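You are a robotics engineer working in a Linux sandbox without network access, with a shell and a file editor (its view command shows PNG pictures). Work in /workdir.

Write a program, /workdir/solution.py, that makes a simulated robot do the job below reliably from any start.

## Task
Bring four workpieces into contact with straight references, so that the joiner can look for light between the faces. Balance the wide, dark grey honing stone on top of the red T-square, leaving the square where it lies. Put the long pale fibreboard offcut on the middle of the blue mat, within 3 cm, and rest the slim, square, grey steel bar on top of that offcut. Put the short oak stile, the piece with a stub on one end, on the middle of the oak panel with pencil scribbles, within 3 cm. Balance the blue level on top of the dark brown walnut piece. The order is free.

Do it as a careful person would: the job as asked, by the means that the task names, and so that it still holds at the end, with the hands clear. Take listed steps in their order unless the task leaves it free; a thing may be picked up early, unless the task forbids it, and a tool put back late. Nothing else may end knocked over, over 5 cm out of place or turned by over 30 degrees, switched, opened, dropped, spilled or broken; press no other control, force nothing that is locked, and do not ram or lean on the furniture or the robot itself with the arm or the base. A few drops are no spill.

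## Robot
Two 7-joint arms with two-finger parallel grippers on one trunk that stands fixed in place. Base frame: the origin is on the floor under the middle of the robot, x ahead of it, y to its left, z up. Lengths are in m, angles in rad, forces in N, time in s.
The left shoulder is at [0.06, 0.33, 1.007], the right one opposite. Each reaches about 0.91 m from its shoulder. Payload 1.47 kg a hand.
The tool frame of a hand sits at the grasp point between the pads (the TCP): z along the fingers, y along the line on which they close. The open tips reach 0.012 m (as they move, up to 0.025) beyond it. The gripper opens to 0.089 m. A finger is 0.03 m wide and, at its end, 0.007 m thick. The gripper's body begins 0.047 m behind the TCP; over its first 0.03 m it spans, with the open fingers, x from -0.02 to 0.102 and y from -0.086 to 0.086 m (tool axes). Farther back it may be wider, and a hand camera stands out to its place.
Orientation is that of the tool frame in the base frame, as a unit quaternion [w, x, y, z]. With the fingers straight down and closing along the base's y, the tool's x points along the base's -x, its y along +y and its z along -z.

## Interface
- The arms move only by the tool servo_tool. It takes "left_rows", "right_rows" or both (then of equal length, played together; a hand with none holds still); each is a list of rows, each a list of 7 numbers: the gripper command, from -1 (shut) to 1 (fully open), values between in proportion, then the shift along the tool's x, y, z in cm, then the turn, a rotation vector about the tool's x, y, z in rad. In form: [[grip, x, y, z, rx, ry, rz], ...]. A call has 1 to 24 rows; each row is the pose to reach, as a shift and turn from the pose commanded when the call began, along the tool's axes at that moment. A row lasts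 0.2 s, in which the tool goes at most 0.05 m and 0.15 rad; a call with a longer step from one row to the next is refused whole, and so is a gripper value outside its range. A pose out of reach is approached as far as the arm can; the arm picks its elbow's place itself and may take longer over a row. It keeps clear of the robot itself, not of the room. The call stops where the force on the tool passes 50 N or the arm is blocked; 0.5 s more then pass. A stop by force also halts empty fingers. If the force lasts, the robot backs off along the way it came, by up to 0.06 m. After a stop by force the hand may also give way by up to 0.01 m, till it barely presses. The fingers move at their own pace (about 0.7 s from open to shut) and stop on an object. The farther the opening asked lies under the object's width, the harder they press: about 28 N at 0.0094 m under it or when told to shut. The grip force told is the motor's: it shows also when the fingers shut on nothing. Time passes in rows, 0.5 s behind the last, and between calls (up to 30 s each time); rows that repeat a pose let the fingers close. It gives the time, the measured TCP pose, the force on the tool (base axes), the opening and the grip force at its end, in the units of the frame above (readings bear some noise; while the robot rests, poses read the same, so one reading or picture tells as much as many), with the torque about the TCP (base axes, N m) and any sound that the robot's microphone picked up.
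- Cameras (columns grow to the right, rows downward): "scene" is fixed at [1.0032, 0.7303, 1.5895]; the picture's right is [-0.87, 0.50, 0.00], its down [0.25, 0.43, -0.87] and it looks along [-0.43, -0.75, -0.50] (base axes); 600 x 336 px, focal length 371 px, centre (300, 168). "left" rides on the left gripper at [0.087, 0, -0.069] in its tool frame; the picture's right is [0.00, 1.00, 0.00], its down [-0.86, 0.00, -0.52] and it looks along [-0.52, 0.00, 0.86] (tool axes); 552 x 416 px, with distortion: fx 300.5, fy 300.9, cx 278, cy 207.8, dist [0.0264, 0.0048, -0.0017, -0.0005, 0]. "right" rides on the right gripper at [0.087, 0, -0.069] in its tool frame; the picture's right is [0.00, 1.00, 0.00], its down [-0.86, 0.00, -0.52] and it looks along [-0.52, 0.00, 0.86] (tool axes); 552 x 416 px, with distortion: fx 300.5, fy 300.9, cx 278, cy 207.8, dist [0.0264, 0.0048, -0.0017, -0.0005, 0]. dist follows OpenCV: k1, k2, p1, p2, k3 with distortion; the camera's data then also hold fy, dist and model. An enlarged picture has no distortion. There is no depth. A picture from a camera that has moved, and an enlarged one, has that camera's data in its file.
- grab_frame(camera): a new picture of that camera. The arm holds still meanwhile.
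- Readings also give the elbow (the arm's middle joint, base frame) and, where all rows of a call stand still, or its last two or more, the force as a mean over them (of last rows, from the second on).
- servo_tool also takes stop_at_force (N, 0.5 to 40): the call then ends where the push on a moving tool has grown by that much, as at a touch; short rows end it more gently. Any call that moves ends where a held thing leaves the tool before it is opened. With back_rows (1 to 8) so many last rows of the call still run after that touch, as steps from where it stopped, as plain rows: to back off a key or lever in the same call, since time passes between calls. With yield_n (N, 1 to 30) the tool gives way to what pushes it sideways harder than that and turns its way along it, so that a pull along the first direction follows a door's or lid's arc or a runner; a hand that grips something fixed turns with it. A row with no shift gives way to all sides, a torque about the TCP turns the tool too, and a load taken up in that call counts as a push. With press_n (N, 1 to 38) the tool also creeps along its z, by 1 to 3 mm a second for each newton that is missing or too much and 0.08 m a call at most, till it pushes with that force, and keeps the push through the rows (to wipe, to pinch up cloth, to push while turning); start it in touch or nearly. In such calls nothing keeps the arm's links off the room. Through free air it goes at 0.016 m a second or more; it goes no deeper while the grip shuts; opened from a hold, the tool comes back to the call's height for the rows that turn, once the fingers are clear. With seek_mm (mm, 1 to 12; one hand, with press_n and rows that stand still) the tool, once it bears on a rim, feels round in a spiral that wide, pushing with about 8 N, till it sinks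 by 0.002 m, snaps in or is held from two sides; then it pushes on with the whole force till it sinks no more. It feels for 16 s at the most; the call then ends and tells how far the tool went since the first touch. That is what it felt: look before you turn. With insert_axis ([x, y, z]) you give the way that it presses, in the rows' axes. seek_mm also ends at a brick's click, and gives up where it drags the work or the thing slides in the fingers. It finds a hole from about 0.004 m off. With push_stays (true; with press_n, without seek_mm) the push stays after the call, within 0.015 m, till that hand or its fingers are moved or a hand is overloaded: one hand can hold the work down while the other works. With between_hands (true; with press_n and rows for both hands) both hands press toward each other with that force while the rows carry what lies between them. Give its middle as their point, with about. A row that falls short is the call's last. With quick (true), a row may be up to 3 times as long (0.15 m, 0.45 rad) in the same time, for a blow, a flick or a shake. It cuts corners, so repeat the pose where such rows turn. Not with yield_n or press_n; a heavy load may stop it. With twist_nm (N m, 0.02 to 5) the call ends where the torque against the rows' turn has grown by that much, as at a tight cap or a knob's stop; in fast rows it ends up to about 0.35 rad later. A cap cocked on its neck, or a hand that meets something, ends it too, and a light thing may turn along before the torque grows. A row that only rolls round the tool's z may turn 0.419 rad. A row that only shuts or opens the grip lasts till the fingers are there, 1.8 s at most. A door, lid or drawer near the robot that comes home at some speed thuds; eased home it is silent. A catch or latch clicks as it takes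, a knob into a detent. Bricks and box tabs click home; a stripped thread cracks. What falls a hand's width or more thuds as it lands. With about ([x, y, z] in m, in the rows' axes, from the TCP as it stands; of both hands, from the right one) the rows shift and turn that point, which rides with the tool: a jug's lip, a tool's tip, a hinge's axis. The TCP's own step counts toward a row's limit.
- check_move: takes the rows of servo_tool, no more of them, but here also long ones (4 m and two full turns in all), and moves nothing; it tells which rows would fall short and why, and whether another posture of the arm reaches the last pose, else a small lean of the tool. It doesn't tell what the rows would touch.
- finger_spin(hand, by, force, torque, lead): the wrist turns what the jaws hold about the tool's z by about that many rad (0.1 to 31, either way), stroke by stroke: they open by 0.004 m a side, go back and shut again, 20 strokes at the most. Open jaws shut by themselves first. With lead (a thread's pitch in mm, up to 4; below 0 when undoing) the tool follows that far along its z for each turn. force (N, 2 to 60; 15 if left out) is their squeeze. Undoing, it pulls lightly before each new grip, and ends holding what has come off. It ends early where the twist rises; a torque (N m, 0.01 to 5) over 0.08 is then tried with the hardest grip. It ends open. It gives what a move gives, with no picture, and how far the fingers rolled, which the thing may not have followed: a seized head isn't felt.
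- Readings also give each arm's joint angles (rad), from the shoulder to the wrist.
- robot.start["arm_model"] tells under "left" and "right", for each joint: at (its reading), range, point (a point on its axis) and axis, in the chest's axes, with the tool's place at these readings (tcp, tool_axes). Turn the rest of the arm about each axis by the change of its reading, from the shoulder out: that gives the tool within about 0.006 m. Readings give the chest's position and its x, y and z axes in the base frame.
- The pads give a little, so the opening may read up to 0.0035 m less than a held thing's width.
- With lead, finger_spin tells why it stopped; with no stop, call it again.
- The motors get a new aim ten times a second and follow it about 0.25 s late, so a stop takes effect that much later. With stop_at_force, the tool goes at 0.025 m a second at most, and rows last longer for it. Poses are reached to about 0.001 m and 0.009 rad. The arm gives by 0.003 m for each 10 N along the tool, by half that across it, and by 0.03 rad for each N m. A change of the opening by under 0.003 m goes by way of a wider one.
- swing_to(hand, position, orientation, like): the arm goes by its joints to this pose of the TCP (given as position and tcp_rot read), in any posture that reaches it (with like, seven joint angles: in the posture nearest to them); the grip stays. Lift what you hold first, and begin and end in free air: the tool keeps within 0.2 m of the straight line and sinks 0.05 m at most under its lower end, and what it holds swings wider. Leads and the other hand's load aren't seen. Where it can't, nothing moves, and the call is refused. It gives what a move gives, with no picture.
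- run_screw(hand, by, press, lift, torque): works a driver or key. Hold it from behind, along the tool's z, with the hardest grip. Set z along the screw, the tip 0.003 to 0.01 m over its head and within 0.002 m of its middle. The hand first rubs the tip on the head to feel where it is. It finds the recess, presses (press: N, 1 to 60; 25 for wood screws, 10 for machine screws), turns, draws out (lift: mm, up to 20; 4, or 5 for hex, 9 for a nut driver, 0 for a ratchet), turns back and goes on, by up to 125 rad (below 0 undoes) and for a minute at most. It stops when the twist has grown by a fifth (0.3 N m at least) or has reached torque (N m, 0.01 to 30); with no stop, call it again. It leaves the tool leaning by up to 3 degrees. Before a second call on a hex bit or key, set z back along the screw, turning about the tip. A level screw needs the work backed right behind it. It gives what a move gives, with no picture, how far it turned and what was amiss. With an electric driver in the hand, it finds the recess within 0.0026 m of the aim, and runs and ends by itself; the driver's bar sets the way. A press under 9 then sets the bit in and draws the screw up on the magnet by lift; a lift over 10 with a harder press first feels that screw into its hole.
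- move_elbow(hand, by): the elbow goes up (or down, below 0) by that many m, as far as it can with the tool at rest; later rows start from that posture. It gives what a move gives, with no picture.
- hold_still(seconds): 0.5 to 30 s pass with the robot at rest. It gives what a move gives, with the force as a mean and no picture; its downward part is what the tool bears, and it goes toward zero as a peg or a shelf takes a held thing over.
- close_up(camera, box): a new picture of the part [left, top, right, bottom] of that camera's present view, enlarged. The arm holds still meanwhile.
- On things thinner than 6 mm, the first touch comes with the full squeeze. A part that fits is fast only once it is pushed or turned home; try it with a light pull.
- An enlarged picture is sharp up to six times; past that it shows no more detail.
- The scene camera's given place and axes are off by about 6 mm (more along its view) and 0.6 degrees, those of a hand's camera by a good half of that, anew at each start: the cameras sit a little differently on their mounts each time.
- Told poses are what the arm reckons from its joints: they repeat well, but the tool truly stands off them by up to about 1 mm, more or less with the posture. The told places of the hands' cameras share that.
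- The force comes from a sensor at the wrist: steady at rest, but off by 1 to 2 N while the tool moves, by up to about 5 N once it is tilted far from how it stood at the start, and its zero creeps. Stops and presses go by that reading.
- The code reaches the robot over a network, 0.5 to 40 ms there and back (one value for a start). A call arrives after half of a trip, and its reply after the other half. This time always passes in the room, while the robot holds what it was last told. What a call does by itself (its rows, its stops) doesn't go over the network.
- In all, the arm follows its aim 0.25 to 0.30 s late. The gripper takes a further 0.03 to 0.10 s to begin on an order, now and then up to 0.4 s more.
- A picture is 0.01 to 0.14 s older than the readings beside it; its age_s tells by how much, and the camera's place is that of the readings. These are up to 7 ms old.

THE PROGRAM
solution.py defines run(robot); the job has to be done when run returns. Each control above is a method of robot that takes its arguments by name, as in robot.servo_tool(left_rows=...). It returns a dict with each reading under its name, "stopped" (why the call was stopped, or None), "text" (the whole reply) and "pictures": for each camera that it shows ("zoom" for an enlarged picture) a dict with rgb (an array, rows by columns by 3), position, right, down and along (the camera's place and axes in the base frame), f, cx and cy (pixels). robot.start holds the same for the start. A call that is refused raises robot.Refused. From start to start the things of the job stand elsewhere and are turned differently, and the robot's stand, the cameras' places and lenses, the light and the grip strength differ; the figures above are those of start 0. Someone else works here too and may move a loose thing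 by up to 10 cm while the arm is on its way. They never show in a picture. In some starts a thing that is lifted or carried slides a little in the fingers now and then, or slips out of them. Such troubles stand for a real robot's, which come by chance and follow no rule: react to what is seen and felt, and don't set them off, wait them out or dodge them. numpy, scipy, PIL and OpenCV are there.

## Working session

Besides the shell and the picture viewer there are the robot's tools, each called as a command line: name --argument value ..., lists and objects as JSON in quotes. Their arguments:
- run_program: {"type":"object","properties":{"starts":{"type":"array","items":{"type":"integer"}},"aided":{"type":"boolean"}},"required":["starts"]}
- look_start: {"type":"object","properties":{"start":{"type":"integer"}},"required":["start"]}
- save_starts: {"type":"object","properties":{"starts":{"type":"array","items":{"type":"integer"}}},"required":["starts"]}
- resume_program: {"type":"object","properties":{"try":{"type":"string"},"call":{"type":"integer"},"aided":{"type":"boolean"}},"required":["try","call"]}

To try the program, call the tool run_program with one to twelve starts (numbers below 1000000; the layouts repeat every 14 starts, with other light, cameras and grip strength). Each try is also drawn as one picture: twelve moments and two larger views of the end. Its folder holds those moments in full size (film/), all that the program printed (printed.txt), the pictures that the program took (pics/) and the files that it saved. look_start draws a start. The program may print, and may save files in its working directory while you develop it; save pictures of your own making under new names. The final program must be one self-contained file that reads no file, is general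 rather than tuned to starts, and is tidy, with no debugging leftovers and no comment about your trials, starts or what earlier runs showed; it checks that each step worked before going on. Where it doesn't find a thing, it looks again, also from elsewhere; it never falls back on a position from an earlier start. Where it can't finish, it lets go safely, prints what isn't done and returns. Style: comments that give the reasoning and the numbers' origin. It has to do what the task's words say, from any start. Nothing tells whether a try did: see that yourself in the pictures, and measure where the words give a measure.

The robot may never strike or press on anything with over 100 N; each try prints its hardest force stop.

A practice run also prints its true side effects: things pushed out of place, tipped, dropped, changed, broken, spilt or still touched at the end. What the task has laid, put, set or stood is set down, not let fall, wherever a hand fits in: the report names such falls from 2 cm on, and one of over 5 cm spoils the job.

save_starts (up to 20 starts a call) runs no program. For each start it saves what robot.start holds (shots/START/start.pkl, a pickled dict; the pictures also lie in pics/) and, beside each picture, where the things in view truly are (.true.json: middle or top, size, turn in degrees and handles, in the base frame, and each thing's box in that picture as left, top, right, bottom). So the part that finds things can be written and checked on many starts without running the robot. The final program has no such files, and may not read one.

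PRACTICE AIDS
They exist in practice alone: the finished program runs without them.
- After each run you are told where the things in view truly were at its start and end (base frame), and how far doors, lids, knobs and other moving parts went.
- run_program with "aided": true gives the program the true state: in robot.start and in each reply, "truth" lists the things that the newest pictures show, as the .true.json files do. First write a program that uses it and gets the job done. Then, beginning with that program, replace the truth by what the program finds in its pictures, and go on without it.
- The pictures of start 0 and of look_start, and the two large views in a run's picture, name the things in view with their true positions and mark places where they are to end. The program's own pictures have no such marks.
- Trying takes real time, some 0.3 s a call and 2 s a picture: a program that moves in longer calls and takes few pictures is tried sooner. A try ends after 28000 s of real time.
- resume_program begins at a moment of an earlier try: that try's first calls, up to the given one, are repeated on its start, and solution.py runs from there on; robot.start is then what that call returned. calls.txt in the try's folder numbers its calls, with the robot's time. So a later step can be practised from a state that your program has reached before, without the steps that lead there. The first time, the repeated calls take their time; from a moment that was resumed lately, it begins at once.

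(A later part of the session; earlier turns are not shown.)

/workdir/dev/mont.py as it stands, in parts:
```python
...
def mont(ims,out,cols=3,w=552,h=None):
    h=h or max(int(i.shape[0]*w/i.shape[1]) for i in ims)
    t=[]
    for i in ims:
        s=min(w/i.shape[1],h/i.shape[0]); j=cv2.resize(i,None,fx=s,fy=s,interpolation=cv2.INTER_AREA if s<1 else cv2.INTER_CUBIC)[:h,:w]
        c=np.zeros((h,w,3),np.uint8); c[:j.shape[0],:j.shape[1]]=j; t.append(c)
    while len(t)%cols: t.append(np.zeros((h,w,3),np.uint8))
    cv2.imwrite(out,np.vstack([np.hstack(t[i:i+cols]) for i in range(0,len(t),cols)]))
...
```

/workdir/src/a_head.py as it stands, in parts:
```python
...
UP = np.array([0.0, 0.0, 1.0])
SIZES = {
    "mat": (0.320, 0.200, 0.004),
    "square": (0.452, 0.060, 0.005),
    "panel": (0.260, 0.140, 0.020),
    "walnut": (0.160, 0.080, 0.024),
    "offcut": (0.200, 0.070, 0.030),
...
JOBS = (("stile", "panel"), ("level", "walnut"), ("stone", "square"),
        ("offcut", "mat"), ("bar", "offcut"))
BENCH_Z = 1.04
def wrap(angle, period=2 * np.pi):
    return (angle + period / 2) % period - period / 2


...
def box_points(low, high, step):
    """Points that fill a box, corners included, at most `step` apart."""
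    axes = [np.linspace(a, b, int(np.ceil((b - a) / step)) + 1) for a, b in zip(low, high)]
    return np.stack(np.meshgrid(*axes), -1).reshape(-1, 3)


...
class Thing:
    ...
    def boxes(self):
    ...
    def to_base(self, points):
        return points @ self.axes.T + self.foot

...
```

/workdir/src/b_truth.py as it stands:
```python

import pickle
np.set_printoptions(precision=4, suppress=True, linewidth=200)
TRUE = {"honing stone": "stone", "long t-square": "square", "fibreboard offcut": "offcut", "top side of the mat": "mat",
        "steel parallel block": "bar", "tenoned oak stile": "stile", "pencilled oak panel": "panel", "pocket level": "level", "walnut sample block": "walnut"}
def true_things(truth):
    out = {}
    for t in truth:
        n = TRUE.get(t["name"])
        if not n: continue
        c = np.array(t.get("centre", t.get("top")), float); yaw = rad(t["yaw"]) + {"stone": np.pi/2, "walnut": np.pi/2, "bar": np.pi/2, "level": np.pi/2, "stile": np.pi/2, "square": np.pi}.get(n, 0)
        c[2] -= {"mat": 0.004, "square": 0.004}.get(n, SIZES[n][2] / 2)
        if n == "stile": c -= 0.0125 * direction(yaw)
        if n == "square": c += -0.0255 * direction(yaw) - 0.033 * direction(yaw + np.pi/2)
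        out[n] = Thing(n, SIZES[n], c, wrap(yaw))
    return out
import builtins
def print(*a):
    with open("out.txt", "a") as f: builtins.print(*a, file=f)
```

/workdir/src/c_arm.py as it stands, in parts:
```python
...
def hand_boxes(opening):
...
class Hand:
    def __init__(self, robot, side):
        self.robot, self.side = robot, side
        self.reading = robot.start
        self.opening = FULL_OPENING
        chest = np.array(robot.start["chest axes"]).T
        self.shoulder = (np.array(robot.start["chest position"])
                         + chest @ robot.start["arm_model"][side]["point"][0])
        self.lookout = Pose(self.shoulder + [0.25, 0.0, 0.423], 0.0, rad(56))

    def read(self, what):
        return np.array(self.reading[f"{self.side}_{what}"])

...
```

```bash
cd /workdir; cat > src/b_see.py <<'EOF'

COLOURS = {
    "bench": ((0.0, 0.0, 0.0), (0.35, 0.04, 0.06)),
    "mat": ((-0.7, -0.28, -0.36), (0.7, 0.10, 0.10)),
    "square": ((-1.1, 0.85, -0.26), (1.2, 0.65, 0.25)),
    "panel": ((-0.4, 0.095, 0.145), (0.7, 0.08, 0.09)),
    "walnut": ((-1.15, 0.25, 0.07), (0.75, 0.16, 0.16)),
    "offcut": ((-0.15, 0.01, -0.07), (0.7, 0.05, 0.04)),
    "stone": ((-0.65, -0.12, -0.21), (0.6, 0.06, 0.07)),
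    "level": ((-0.9, -0.62, -0.66), (0.9, 0.28, 0.22)),
    "bar": ((-0.3, -0.16, -0.23), (0.7, 0.08, 0.08)),
    "stile": ((-0.35, 0.125, 0.175), (0.7, 0.08, 0.08)),
}
EDGE_WEIGHTS = np.float32([1.0, 3.0, 3.0])
FAINT_EDGE = 0.12


def tones(rgb):
    """Log brightness, log red/green and log green/blue of each pixel."""
    red, green, blue = np.moveaxis(np.log(rgb.astype(np.float32) + 8), -1, 0)
    return np.dstack([(red + green + blue) / 3, red - green, green - blue])


class View:
    def __init__(self, picture):
        rgb = np.asarray(picture["rgb"])
        self.size = np.array(rgb.shape[1::-1])
        self.position = np.array(picture["position"])
        self.axes = np.array([picture[axis] for axis in ("right", "down", "along")])
        self.focal = np.array([picture["f"], picture.get("fy", picture["f"])])
        self.centre = np.array([picture["cx"], picture["cy"]]) - 0.5
        if "dist" in picture:
            lens = np.vstack([np.c_[np.diag(self.focal), self.centre], UP])
            maps = cv2.initUndistortRectifyMap(lens, np.array(picture["dist"]), None, lens,
                                               self.size.tolist(), cv2.CV_32FC1)
            rgb = cv2.remap(rgb, *maps, cv2.INTER_LINEAR, borderMode=cv2.BORDER_REPLICATE)
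        self.tones = tones(rgb)
        self.open = np.pad(np.ones(self.size[::-1] - 12, np.uint8), 6)
        self.maps = {}

    def project(self, points):
        own = (points - self.position) @ self.axes.T
        return self.centre + self.focal * own[..., :2] / np.maximum(own[..., 2:], 1e-4)

    def sample(self, image, pixels):
        column, row = np.moveaxis(np.clip(np.rint(pixels), 0, self.size - 1).astype(int), -1, 0)
        return image[row, column]

    def without(self, solids):
        """The mask of usable pixels, less what these convex clouds of points hide."""
        mask = self.open.copy()
        for points in solids:
            points = points[(points - self.position) @ self.axes[2] > 0.01]
            if len(points):
                hull = cv2.convexHull(np.int32(self.project(points)))
                cv2.fillConvexPoly(mask, hull, 0)
                cv2.polylines(mask, [hull], True, 0, int(2 * self.pixels(0.003, points.mean(0))) + 1)
        return mask

    def pixels(self, length, at):
        return length * self.focal[0] / np.linalg.norm(at - self.position)

    def likeness(self, name):
        if name not in self.maps:
            middle, spread = np.float32(COLOURS[name])
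            off = (((cv2.GaussianBlur(self.tones, (0, 0), 1.2) - middle) / spread) ** 2).sum(-1)
            self.maps[name] = 1 / (1 + off ** 2)
        return self.maps[name]

    def edges(self, blur):
        blur = 2 ** int(np.clip(np.rint(np.log2(blur)), 0, 3))
        if blur not in self.maps:
            smooth = cv2.GaussianBlur(self.tones * EDGE_WEIGHTS, (0, 0), blur)
            down, right = np.gradient(smooth * np.sqrt(2 * np.pi * (blur ** 2 + 1)), axis=(0, 1))
            doubled = ((right + 1j * down) ** 2).sum(-1)
            step = np.sqrt(np.abs(doubled))
            self.maps[blur] = doubled / ((step + 1e-6) * (step + FAINT_EDGE))
        return self.maps[blur]


class Outline:
    """Sample points on a thing's top face and along its edges, in its own axes."""

    def __init__(self, thing):
        tops, edges = [], []
        gap = thing.size[0] / 12
        eye = np.eye(3)
        for low, high in thing.boxes():
            tops.append(box_points([low[0] + 0.004, low[1] + 0.004, high[2]], high - [0.004, 0.004, 0], 1.5 * gap))
            for along, one, other in ((0, 1, 2), (1, 0, 2), (2, 0, 1)):
                count = int(round((high - low)[along] / gap))
                for a, b, i in itertools.product((-1, 1), (-1, 1), range(count)):
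                    place = a * eye[one] + b * eye[other] + ((2 * i + 1) / count - 1) * eye[along]
                    if place[2] > -1 or high[2] > 0.012:
                        edges.append([(low + high + place * (high - low)) / 2, eye[along], a * eye[one], b * eye[other]])
        self.top = np.vstack(tops)
        self.edge, self.along, *self.faces = np.swapaxes(edges, 0, 1)


CELL = 0.004
CORNER = np.array([0.3, -1.2])
CELLS = np.array([250, 600])


def cell_of(points):
    return tuple(np.moveaxis(np.clip(np.rint((points[..., :2] - CORNER) / CELL), 0, CELLS - 1).astype(int), -1, 0))


def relief(things):
    """Height of the uppermost surface over each cell of the bench."""
    heights = np.full(CELLS, BENCH_Z, np.float32)
    for thing in sorted(things, key=lambda t: t.top):
        for low, high in thing.boxes():
            inset = np.array([0.004, 0.004, 0.0])
            corners = np.int32(cell_of(thing.to_base(box_points(low + inset, high - inset, 1.0))))
            cv2.fillConvexPoly(heights, cv2.convexHull(corners[::-1].T.copy()), float(thing.foot[2] + high[2]))
    return heights


@dataclass(frozen=True, eq=False)
class Sighting:
    thing: Thing
    score: float
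    colour: float
    edge: float
    seen: float


class Search:
    def __init__(self, view, thing, heights, above):
        self.view, self.thing, self.heights = view, thing, heights
        self.outline = Outline(thing)
        self.open = view.without([other.points() for other in above])

    def settle(self, places):
        """Foot and slope of the thing when it rests at each (x, y, yaw)."""
        arms = self.thing.size[0] * np.array([0.05, 0.15, 0.25, 0.35, 0.47])
        ahead = np.stack([np.cos(places[:, 2]), np.sin(places[:, 2])], -1)[:, None] * arms[:, None]
        front = self.heights[cell_of(places[:, None, :2] + ahead)][:, :, None]
        rear = self.heights[cell_of(places[:, None, :2] - ahead)][:, None, :]
        slopes = (front - rear) / (arms[:, None] + arms)
        levels = (rear + slopes * arms).reshape(len(places), -1)
        best = np.arange(len(places)), levels.argmax(1)
        return np.c_[places[:, :2], levels[best]], np.arctan(slopes.reshape(len(places), -1)[best])

    def frames(self, places):
        feet, slopes = self.settle(places)
        return feet[:, None], Rotation.from_euler("ZY", np.c_[places[:, 2], -slopes]).inv().as_matrix()

    def colour(self, feet, axes):
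        pixels = self.view.project(self.outline.top @ axes + feet)
        return self.view.sample(self.view.likeness(self.thing.name), pixels), self.view.sample(self.open, pixels)

    def rate(self, places, step):
        view, outline = self.view, self.outline
        feet, axes = self.frames(places)
        colour, top_seen = self.colour(feet, axes)
        points = outline.edge @ axes + feet
        pixels = view.project(points)
        run = (view.project(points + 0.001 * outline.along @ axes) - pixels) @ [1, 1j]
        edges = view.edges(view.pixels(step / 2, feet.mean((0, 1))))
        edge = -(view.sample(edges, pixels) * np.exp(-2j * np.angle(run))).real
        facing = np.any([((view.position - points) * (face @ axes)).sum(-1) > 0 for face in outline.faces], 0)
        seen = facing * view.sample(self.open, pixels)
        score = 0.6 * ((colour - 0.5) * top_seen).mean(1) + ((edge - 0.2) * seen).sum(1) / np.maximum(facing.sum(1), 1)
        return np.c_[score, (colour * top_seen).sum(1) / np.maximum(top_seen.sum(1), 1),
                     (edge * seen).sum(1) / np.maximum(seen.sum(1), 1), seen.sum(1) / np.maximum(facing.sum(1), 1)]

    def near(self, place, step=0.006):
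        moves = np.array(sorted(itertools.product(range(-2, 3), repeat=3), key=np.linalg.norm), float)
        stay = 0.0004 * np.linalg.norm(moves, axis=1)
        moves[:, 2] /= self.thing.size[0] / 2
        while step > 0.0005:
            places = place + step * moves
            ratings = self.rate(places, step)
            best = np.argmax(ratings[:, 0] - stay * step / 0.001)
            place, step = places[best], step / 2
        (foot,), (slope,) = self.settle(place[None])
        return Sighting(replace(self.thing, foot=foot, yaw=wrap(place[2]), slope=slope), *ratings[best])

    def anywhere(self, area):
        length, width, height = self.thing.size
        stride = int(np.clip(width / 4 / CELL, 2, 4))
        step = stride * CELL
        cells = np.argwhere(area[::stride, ::stride]) * stride
        spots = np.c_[CORNER + CELL * cells, self.heights[tuple(cells.T)] + height]
        pixels = self.view.project(spots)
        likely = cv2.dilate(np.uint8(cv2.blur(self.view.likeness(self.thing.name), (5, 5)) > 0.45), np.ones((5, 5)))
        hidden = self.view.open > self.open
        spots = spots[self.view.sample(likely | hidden, pixels) > 0]
        full_turn = 2 * np.pi if len(self.thing.boxes()) > 1 else np.pi
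        found = []
        for yaw in np.linspace(0, full_turn, int(full_turn * length / (3 * step)) + 1, endpoint=False) if len(spots) else ():
            places = np.c_[spots[:, :2], np.full(len(spots), yaw)]
            colour, seen = self.colour(*self.frames(places))
            places = places[((colour - 0.4) * seen).mean(1) > 0.02]
            if len(places):
                found.append(np.c_[places, self.rate(places, step)[:, 0]])
        found = np.vstack(found) if found else np.empty((0, 4))
        sightings = []
        while len(found) and len(sightings) < 8:
            place = found[found[:, 3].argmax(), :3]
            sightings.append(self.near(place, step / 2))
            apart = np.c_[found[:, :2] - place[:2], wrap(found[:, 2] - place[2], full_turn) * length / 2]
            found = found[np.linalg.norm(apart, axis=1) > 2.5 * step]
        return sorted(sightings, key=lambda s: -s.score)


def bench_tone(view):
    """The commonest light, warm tone in the picture: the bench's bare wood."""
    pixels = cv2.blur(view.tones, (5, 5))[view.open > 0][::7]
    pixels = pixels[pixels[:, 0] > np.percentile(pixels[:, 0], 90) - 0.25]
    tone = np.median(pixels, 0)
    return tone


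def bench_area(views):
    cells = np.stack(np.indices(CELLS), -1)
    points = np.dstack([CORNER + CELL * cells, np.full(CELLS, BENCH_Z)])
    bare = np.any([view.sample(view.likeness("bench") * view.open, view.project(points)) > 0.5 for view in views], 0)
    bare = cv2.morphologyEx(np.uint8(bare), cv2.MORPH_OPEN, np.ones((9, 9)))
    area = np.zeros(CELLS, np.uint8)
    cv2.fillConvexPoly(area, cv2.convexHull(cv2.findNonZero(bare)), 1)
    return area

EOF
cat > dev/common.py <<'EOF'
import sys,pickle,glob,collections,time
sys.path.insert(0,'dev'); from mont import mont
exec(open('src/a_head.py').read()); exec(open('src/b_truth.py').read().split('import builtins')[0]); exec(open('src/b_see.py').read()); exec(open('src/c_arm.py').read())
np.set_printoptions(precision=2)
def mkview(r,tone=None):
    v=View(r['pic']); v.open=v.without([box_points(*b,.012)@r['axes'].T+r['point'] for b in hand_boxes(r['width'])])
    if tone is None: tone=bench_tone(v)
    v.tones=v.tones-np.float32(tone); v.tone=tone; v.rgb=r['pic']['rgb']; return v
def draw(im,v,t,col):
    for lo,hi in t.boxes():
        c=box_points(lo,hi,1); P=v.project(t.to_base(c))
        for i in range(8):
            for j in range(i):
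                if (c[i]!=c[j]).sum()==1 and np.abs(P[[i,j]]).max()<5000: cv2.line(im,tuple(np.int32(P[i]*16).tolist()),tuple(np.int32(P[j]*16).tolist()),col,1,cv2.LINE_AA,4)
def err(a,b):
    return np.linalg.norm((a.foot-b.foot)[:2])*1000, abs(np.degrees(wrap(a.yaw-b.yaw,2*np.pi if a.name in('stile','square') else np.pi)))
EOF
cat > dev/t_far.py <<'EOF'
exec(open('dev/common.py').read())
S=collections.defaultdict(list); ims=[]
idx=eval(sys.argv[2])
for d in sorted(glob.glob(sys.argv[1]+'/log.pkl')):
    log=pickle.load(open(d,'rb')); V=[mkview(r) for r in log[0]]; tone=[v.tone for v in V]; area=bench_area(V); ims.append(cv2.cvtColor(area*255,8))
    for i in idx:
        V=[mkview(r,t) for r,t in zip(log[i],tone)]
        T={}; [T.update(true_things(r['truth'])) for rec in log[:i%len(log)+1] for r in rec]
        names=list(SIZES)
        for k,n in enumerate(names):
            t0=time.time(); H=relief([T[m] for m in names[:k]] if k>3 else [])
            above=[T[m] for m in names[k+1:]] if i else []
            ss=sorted([s for v in V for s in Search(v,T[n],H,above).anywhere(area)],key=lambda s:-s.score)
            if not ss: print(d,i,n,'none'); continue
            s=ss[0]; e=err(s.thing,T[n]); f=[x for x in ss if err(x.thing,T[n])[0]>60] 
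            f=f[0] if f else Sighting(None,0,0,0,0)
            S[n,i].append([*e,s.score,s.colour,s.edge,s.seen,f.score,f.edge,time.time()-t0])
            if e[0]>16 or e[1]>6: print(d,i,n,np.array(S[n,i][-1]))
for k,v in S.items(): print(k,'min',np.min(v,0),'max',np.max(v,0))
mont(ims,'dev/m.png',4,300)
EOF
python3 dev/t_far.py 'runs/00[56]*' '[0]' > /tmp/a.txt 2>&1 & python3 dev/t_far.py 'runs/00[56]*' '[-1]' > /tmp/b.txt 2>&1; wait; cat /tmp/a.txt /tmp/b.txt
```

```text
runs/006_start5/log.pkl 0 panel [23.77  0.29  0.77  0.94  0.79  0.89  0.47  0.52  0.31]
runs/006_start5/log.pkl 0 bar [16.03  0.6   0.85  0.97  0.77  1.    0.38  0.5   0.16]
('mat', 0) min [1.   0.01 0.7  0.59 0.85 1.   0.19 0.51 0.17] max [10.77  0.7   0.98  0.95  0.91  1.    0.45  0.9   0.43]
('square', 0) min [1.03 0.   0.84 0.75 0.86 1.   0.44 0.58 0.3 ] max [11.51  0.57  0.95  0.91  0.92  1.    0.56  0.77  0.35]
('panel', 0) min [3.16 0.09 0.7  0.84 0.68 0.89 0.   0.   0.29] max [23.77  0.97  0.82  0.95  0.79  1.    0.47  0.75  0.38]
('walnut', 0) min [1.41 0.05 0.62 0.8  0.73 0.83 0.   0.   0.11] max [7.07 1.29 0.89 0.91 0.85 1.   0.21 0.47 0.2 ]
('offcut', 0) min [2.   0.   0.71 0.88 0.66 0.94 0.   0.   0.1 ] max [8.   1.15 0.82 0.97 0.75 1.   0.4  0.49 0.26]
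('stone', 0) min [0.   0.   0.7  0.8  0.72 1.   0.   0.   0.11] max [11.05  1.05  0.89  0.96  0.83  1.    0.28  0.76  0.27]
('level', 0) min [1.   0.   0.82 0.72 0.82 1.   0.   0.   0.07] max [8.25 0.57 0.97 0.97 0.92 1.   0.44 0.58 0.14]
('bar', 0) min [0.   0.   0.7  0.83 0.7  0.98 0.26 0.39 0.09] max [16.03  0.76  0.87  0.97  0.79  1.    0.41  0.54  0.2 ]
('stile', 0) min [0.5  0.   0.51 0.81 0.52 1.   0.25 0.21 0.63] max [8.14 1.27 0.68 0.96 0.63 1.   0.46 0.46 0.86]
runs/006_start1/log.pkl -1 stile [122.72  31.45   0.4    0.92   0.35   1.     0.4    0.35   0.76]
runs/006_start2/log.pkl -1 stile [ 10.63 179.64   0.51   0.88   0.48   1.     0.41   0.38   0.8 ]
runs/006_start4/log.pkl -1 stile [120.29  84.36   0.38   0.97   0.29   1.     0.38   0.29   0.62]
runs/006_start5/log.pkl -1 stone [20.62  1.76  0.81  0.92  0.76  1.    0.    0.    0.19]
runs/006_start6/log.pkl -1 stile [ 11.84 179.82   0.36   0.78   0.53   0.71   0.35   0.27   0.78]
('mat', -1) min [1.   0.01 0.6  0.55 0.86 0.82 0.24 0.48 0.26] max [11.66  0.73  0.84  0.92  0.91  0.95  0.37  0.67  0.47]
('square', -1) min [2.02 0.   0.71 0.74 0.86 0.89 0.24 0.57 0.5 ] max [10.74  0.76  0.86  0.9   0.91  0.95  0.47  0.75  0.61]
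('panel', -1) min [0.   0.02 0.62 0.79 0.69 0.77 0.   0.   0.3 ] max [11.4   1.03  0.78  0.93  0.8   0.98  0.37  0.78  0.38]
('walnut', -1) min [2.24 0.02 0.41 0.8  0.68 0.68 0.   0.   0.09] max [15.23  2.18  0.7   0.98  0.85  0.9   0.05  0.25  0.21]
('offcut', -1) min [2.24 0.12 0.56 0.78 0.68 0.8  0.   0.   0.05] max [10.    1.02  0.78  0.97  0.85  0.96  0.34  0.52  0.25]
('stone', -1) min [1.   0.   0.7  0.74 0.72 1.   0.   0.   0.15] max [20.62  1.76  0.83  0.92  0.83  1.    0.19  0.49  0.32]
('level', -1) min [1.   0.02 0.72 0.76 0.85 0.76 0.   0.   0.1 ] max [7.62 0.48 0.96 0.97 0.94 1.   0.52 0.64 0.17]
('bar', -1) min [0.   0.   0.69 0.85 0.61 1.   0.   0.   0.13] max [11.    0.82  0.89  0.99  0.8   1.    0.31  0.59  0.2 ]
('stile', -1) min [1.57 0.   0.36 0.78 0.29 0.71 0.33 0.27 0.59] max [122.72 179.82   0.6    0.98   0.53   1.     0.45   0.39   0.89]
```

```bash
cd /workdir; cat > dev/t_near.py <<'EOF'
exec(open('dev/common.py').read())
S=collections.defaultdict(list); ims=[]; rng=np.random.default_rng(0); B=dict(JOBS)
for d in sorted(glob.glob(sys.argv[1]+'/log.pkl')):
    log=pickle.load(open(d,'rb')); tone={r['side']:mkview(r).tone for r in log[0]}; T={}; phase=0
    seq=iter([l.split()[0] for l in open(d[:-7]+('out.txt' if '005' not in d else 'printed.txt')) if ' lean ' in l]); lat=collections.defaultdict(list)
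    for i,rec in enumerate(log):
        [T.update(true_things(r['truth'])) for r in rec]
        if len(rec)==2: phase=0; continue
        if phase==0: name=next(seq)
        phase+=1; r=rec[0]; v=mkview(r,tone[r['side']])
        for n in {1:[name],2:[name],3:[],4:[B[name]],5:[B[name],name]}[phase]:
            names=list(SIZES); k=names.index(n)
            H=relief([T[m] for m in names[:k]] if k>3 else [])
            above=[T[name]] if n!=name else []
            t=T[n]; s=Search(v,t,H,above).near(np.r_[t.foot[:2],t.yaw]+rng.uniform(-1,1,3)*[.012,.012,.03])
            e=err(s.thing,t); l=(s.thing.foot-t.foot)@r['axes'][:,1]*1000
            S[phase,n,n==name].append([*e,abs(l),s.score,s.colour,s.edge,s.seen])
            if phase==2: lat[r['side']].append(round(l,1))
            if e[0]>9 or e[1]>3 or s.colour<.5 or s.edge<.35:
                print(d[5:16],i,phase,n,np.array(S[phase,n,n==name][-1])); im=v.rgb[...,::-1].copy(); im[v.open==0]//=2; draw(im,v,t,(0,255,0)); draw(im,v,s.thing,(0,0,255)); ims.append(im)
    print(d[5:16],{k:np.array(x) for k,x in lat.items()})
for k,v in sorted(S.items()): print(k,'max err',np.max(v,0)[:3],'min',np.min(v,0)[3:],'med',np.median(v,0)[3:])
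mont(ims[:12],'dev/m.png',4,400)
EOF
python3 dev/t_near.py 'runs/00[56]*'
```

```text
005_start0/ 8 2 level [11.25  0.1   2.61  0.62  0.82  0.87  0.71]
005_start0/ {'right': array([2.2, 2.6, 1.3]), 'left': array([-2. , -1.2])}
006_start1/ 11 2 level [10.79  0.06  1.    0.62  0.71  0.86  0.79]
006_start1/ 13 4 walnut [17.03  1.34  2.45  0.15  0.84  0.43  0.44]
006_start1/ {'right': array([-2.8, -0.6, -1. ,  0. ]), 'left': array([-0.2,  0.7])}
006_start10 16 4 square [12.23  0.14 12.12  0.27  0.91  0.92  0.29]
006_start10 17 5 square [11.28  0.01 11.1   0.55  0.8   0.9   0.63]
006_start10 {'right': array([1.3, 1.5, 1.4]), 'left': array([-1.9, -1.7])}
006_start11 8 2 level [21.1   0.17  3.58  0.63  0.74  0.93  0.71]
006_start11 {'right': array([2.6, 3.6, 3.3]), 'left': array([-4.6, -3.6])}
006_start12 10 4 walnut [20.1   0.58  2.51  0.26  0.95  0.66  0.44]
006_start12 {'right': array([ 0.4,  0.4, -0.6,  0.4]), 'left': array([0.5])}
006_start2/ 20 4 square [11.16  0.5   8.09  0.34  0.9   0.89  0.37]
006_start2/ {'right': array([ 1.3,  1.6,  1.9, -0. ]), 'left': array([-0.5, -0. ])}
006_start3/ {'right': array([2.2, 2.7, 2. , 2.4, 2.3, 1.8])}
006_start4/ {'right': array([2.7, 2.7, 0.4]), 'left': array([-3.8, -3.3])}
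006_start5/ 26 4 mat [17.5   2.8  16.67  0.13  0.93  0.52  0.17]
006_start5/ {'right': array([-0.3, -0.6, -2. ,  0.2]), 'left': array([3.3, 2.6])}
006_start6/ 20 5 square [11.89  0.33 11.69  0.51  0.91  0.88  0.58]
006_start6/ {'left': array([-2.8, -3.2, -3. , -3. , -2.5]), 'right': array([0.3])}
006_start8/ {'left': array([1. , 0.8, 0.8, 0.4]), 'right': array([0.1])}
006_start9/ 8 2 level [9.67 0.12 5.28 0.7  0.89 0.93 0.71]
006_start9/ 10 4 walnut [20.77  0.65  5.09  0.34  0.98  0.86  0.42]
006_start9/ 16 4 square [11.16  0.04 10.97  0.26  0.91  0.86  0.29]
006_start9/ {'right': array([-5.3, -5.3, -5.2, -5.2]), 'left': array([-2.8])}
(1, 'bar', True) max err [4.76 0.57 4.76] min [0.89 0.94 0.82 1.  ] med [0.95 0.97 0.87 1.  ]
(1, 'level', True) max err [6.24 0.64 5.58] min [0.8  0.67 0.89 1.  ] med [0.96 0.89 0.93 1.  ]
(1, 'offcut', True) max err [5.   0.42 4.5 ] min [0.6  0.88 0.57 1.  ] med [0.74 0.96 0.68 1.  ]
(1, 'stile', True) max err [5.35 1.2  3.92] min [0.62 0.82 0.6  1.  ] med [0.66 0.92 0.63 1.  ]
(1, 'stone', True) max err [4.31 0.37 4.16] min [0.86 0.84 0.77 1.  ] med [0.9  0.97 0.84 1.  ]
(2, 'bar', True) max err [5.22 0.61 5.18] min [0.48 0.72 0.82 0.57] med [0.53 0.83 0.86 0.64]
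(2, 'level', True) max err [21.1   0.52  5.28] min [0.62 0.71 0.86 0.64] med [0.7  0.91 0.93 0.71]
(2, 'offcut', True) max err [4.98 1.05 4.63] min [0.35 0.82 0.4  0.62] med [0.49 0.93 0.66 0.69]
(2, 'stile', True) max err [6.88 0.73 5.29] min [0.45 0.79 0.52 0.78] med [0.47 0.84 0.55 0.86]
(2, 'stone', True) max err [5.37 0.57 5.21] min [0.65 0.93 0.76 0.69] med [0.74 0.96 0.83 0.81]
(4, 'mat', False) max err [17.5   2.8  16.67] min [0.13 0.93 0.52 0.12] med [0.2  0.98 0.83 0.17]
(4, 'offcut', False) max err [5.29 2.53 5.01] min [0.2  0.67 0.58 0.31] med [0.3  0.83 0.8  0.44]
(4, 'panel', False) max err [8.45 0.71 6.28] min [0.26 0.73 0.52 0.47] med [0.31 0.84 0.6  0.58]
(4, 'square', False) max err [12.23  1.55 12.12] min [0.18 0.67 0.84 0.21] med [0.28 0.89 0.91 0.29]
(4, 'walnut', False) max err [20.77  1.34  5.09] min [0.15 0.84 0.43 0.33] med [0.3  0.97 0.83 0.39]
(5, 'bar', True) max err [5.37 0.57 5.35] min [0.91 0.96 0.82 1.  ] med [0.94 0.99 0.85 1.  ]
(5, 'level', True) max err [7.21 0.7  4.65] min [0.81 0.71 0.9  0.79] med [0.95 0.91 0.94 1.  ]
(5, 'mat', False) max err [6.81 0.73 6.76] min [0.36 0.74 0.6  0.6 ] med [0.58 0.98 0.84 0.65]
(5, 'offcut', False) max err [6.09 0.81 5.5 ] min [0.55 0.84 0.76 0.6 ] med [0.71 0.92 0.84 0.88]
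(5, 'offcut', True) max err [6.27 0.57 4.79] min [0.65 0.85 0.6  1.  ] med [0.86 0.92 0.81 1.  ]
(5, 'panel', False) max err [8.41 0.76 6.23] min [0.44 0.82 0.58 0.72] med [0.53 0.85 0.66 0.82]
(5, 'square', False) max err [11.89  0.65 11.69] min [0.35 0.75 0.86 0.37] med [0.52 0.9  0.89 0.58]
(5, 'stile', True) max err [5.3  0.79 4.21] min [0.53 0.91 0.48 1.  ] med [0.63 0.94 0.57 1.  ]
(5, 'stone', True) max err [5.06 1.76 4.98] min [0.92 0.96 0.83 1.  ] med [0.96 0.98 0.87 1.  ]
(5, 'walnut', False) max err [5.3  1.19 4.95] min [0.53 0.86 0.67 0.69] med [0.67 0.95 0.85 0.83]
```

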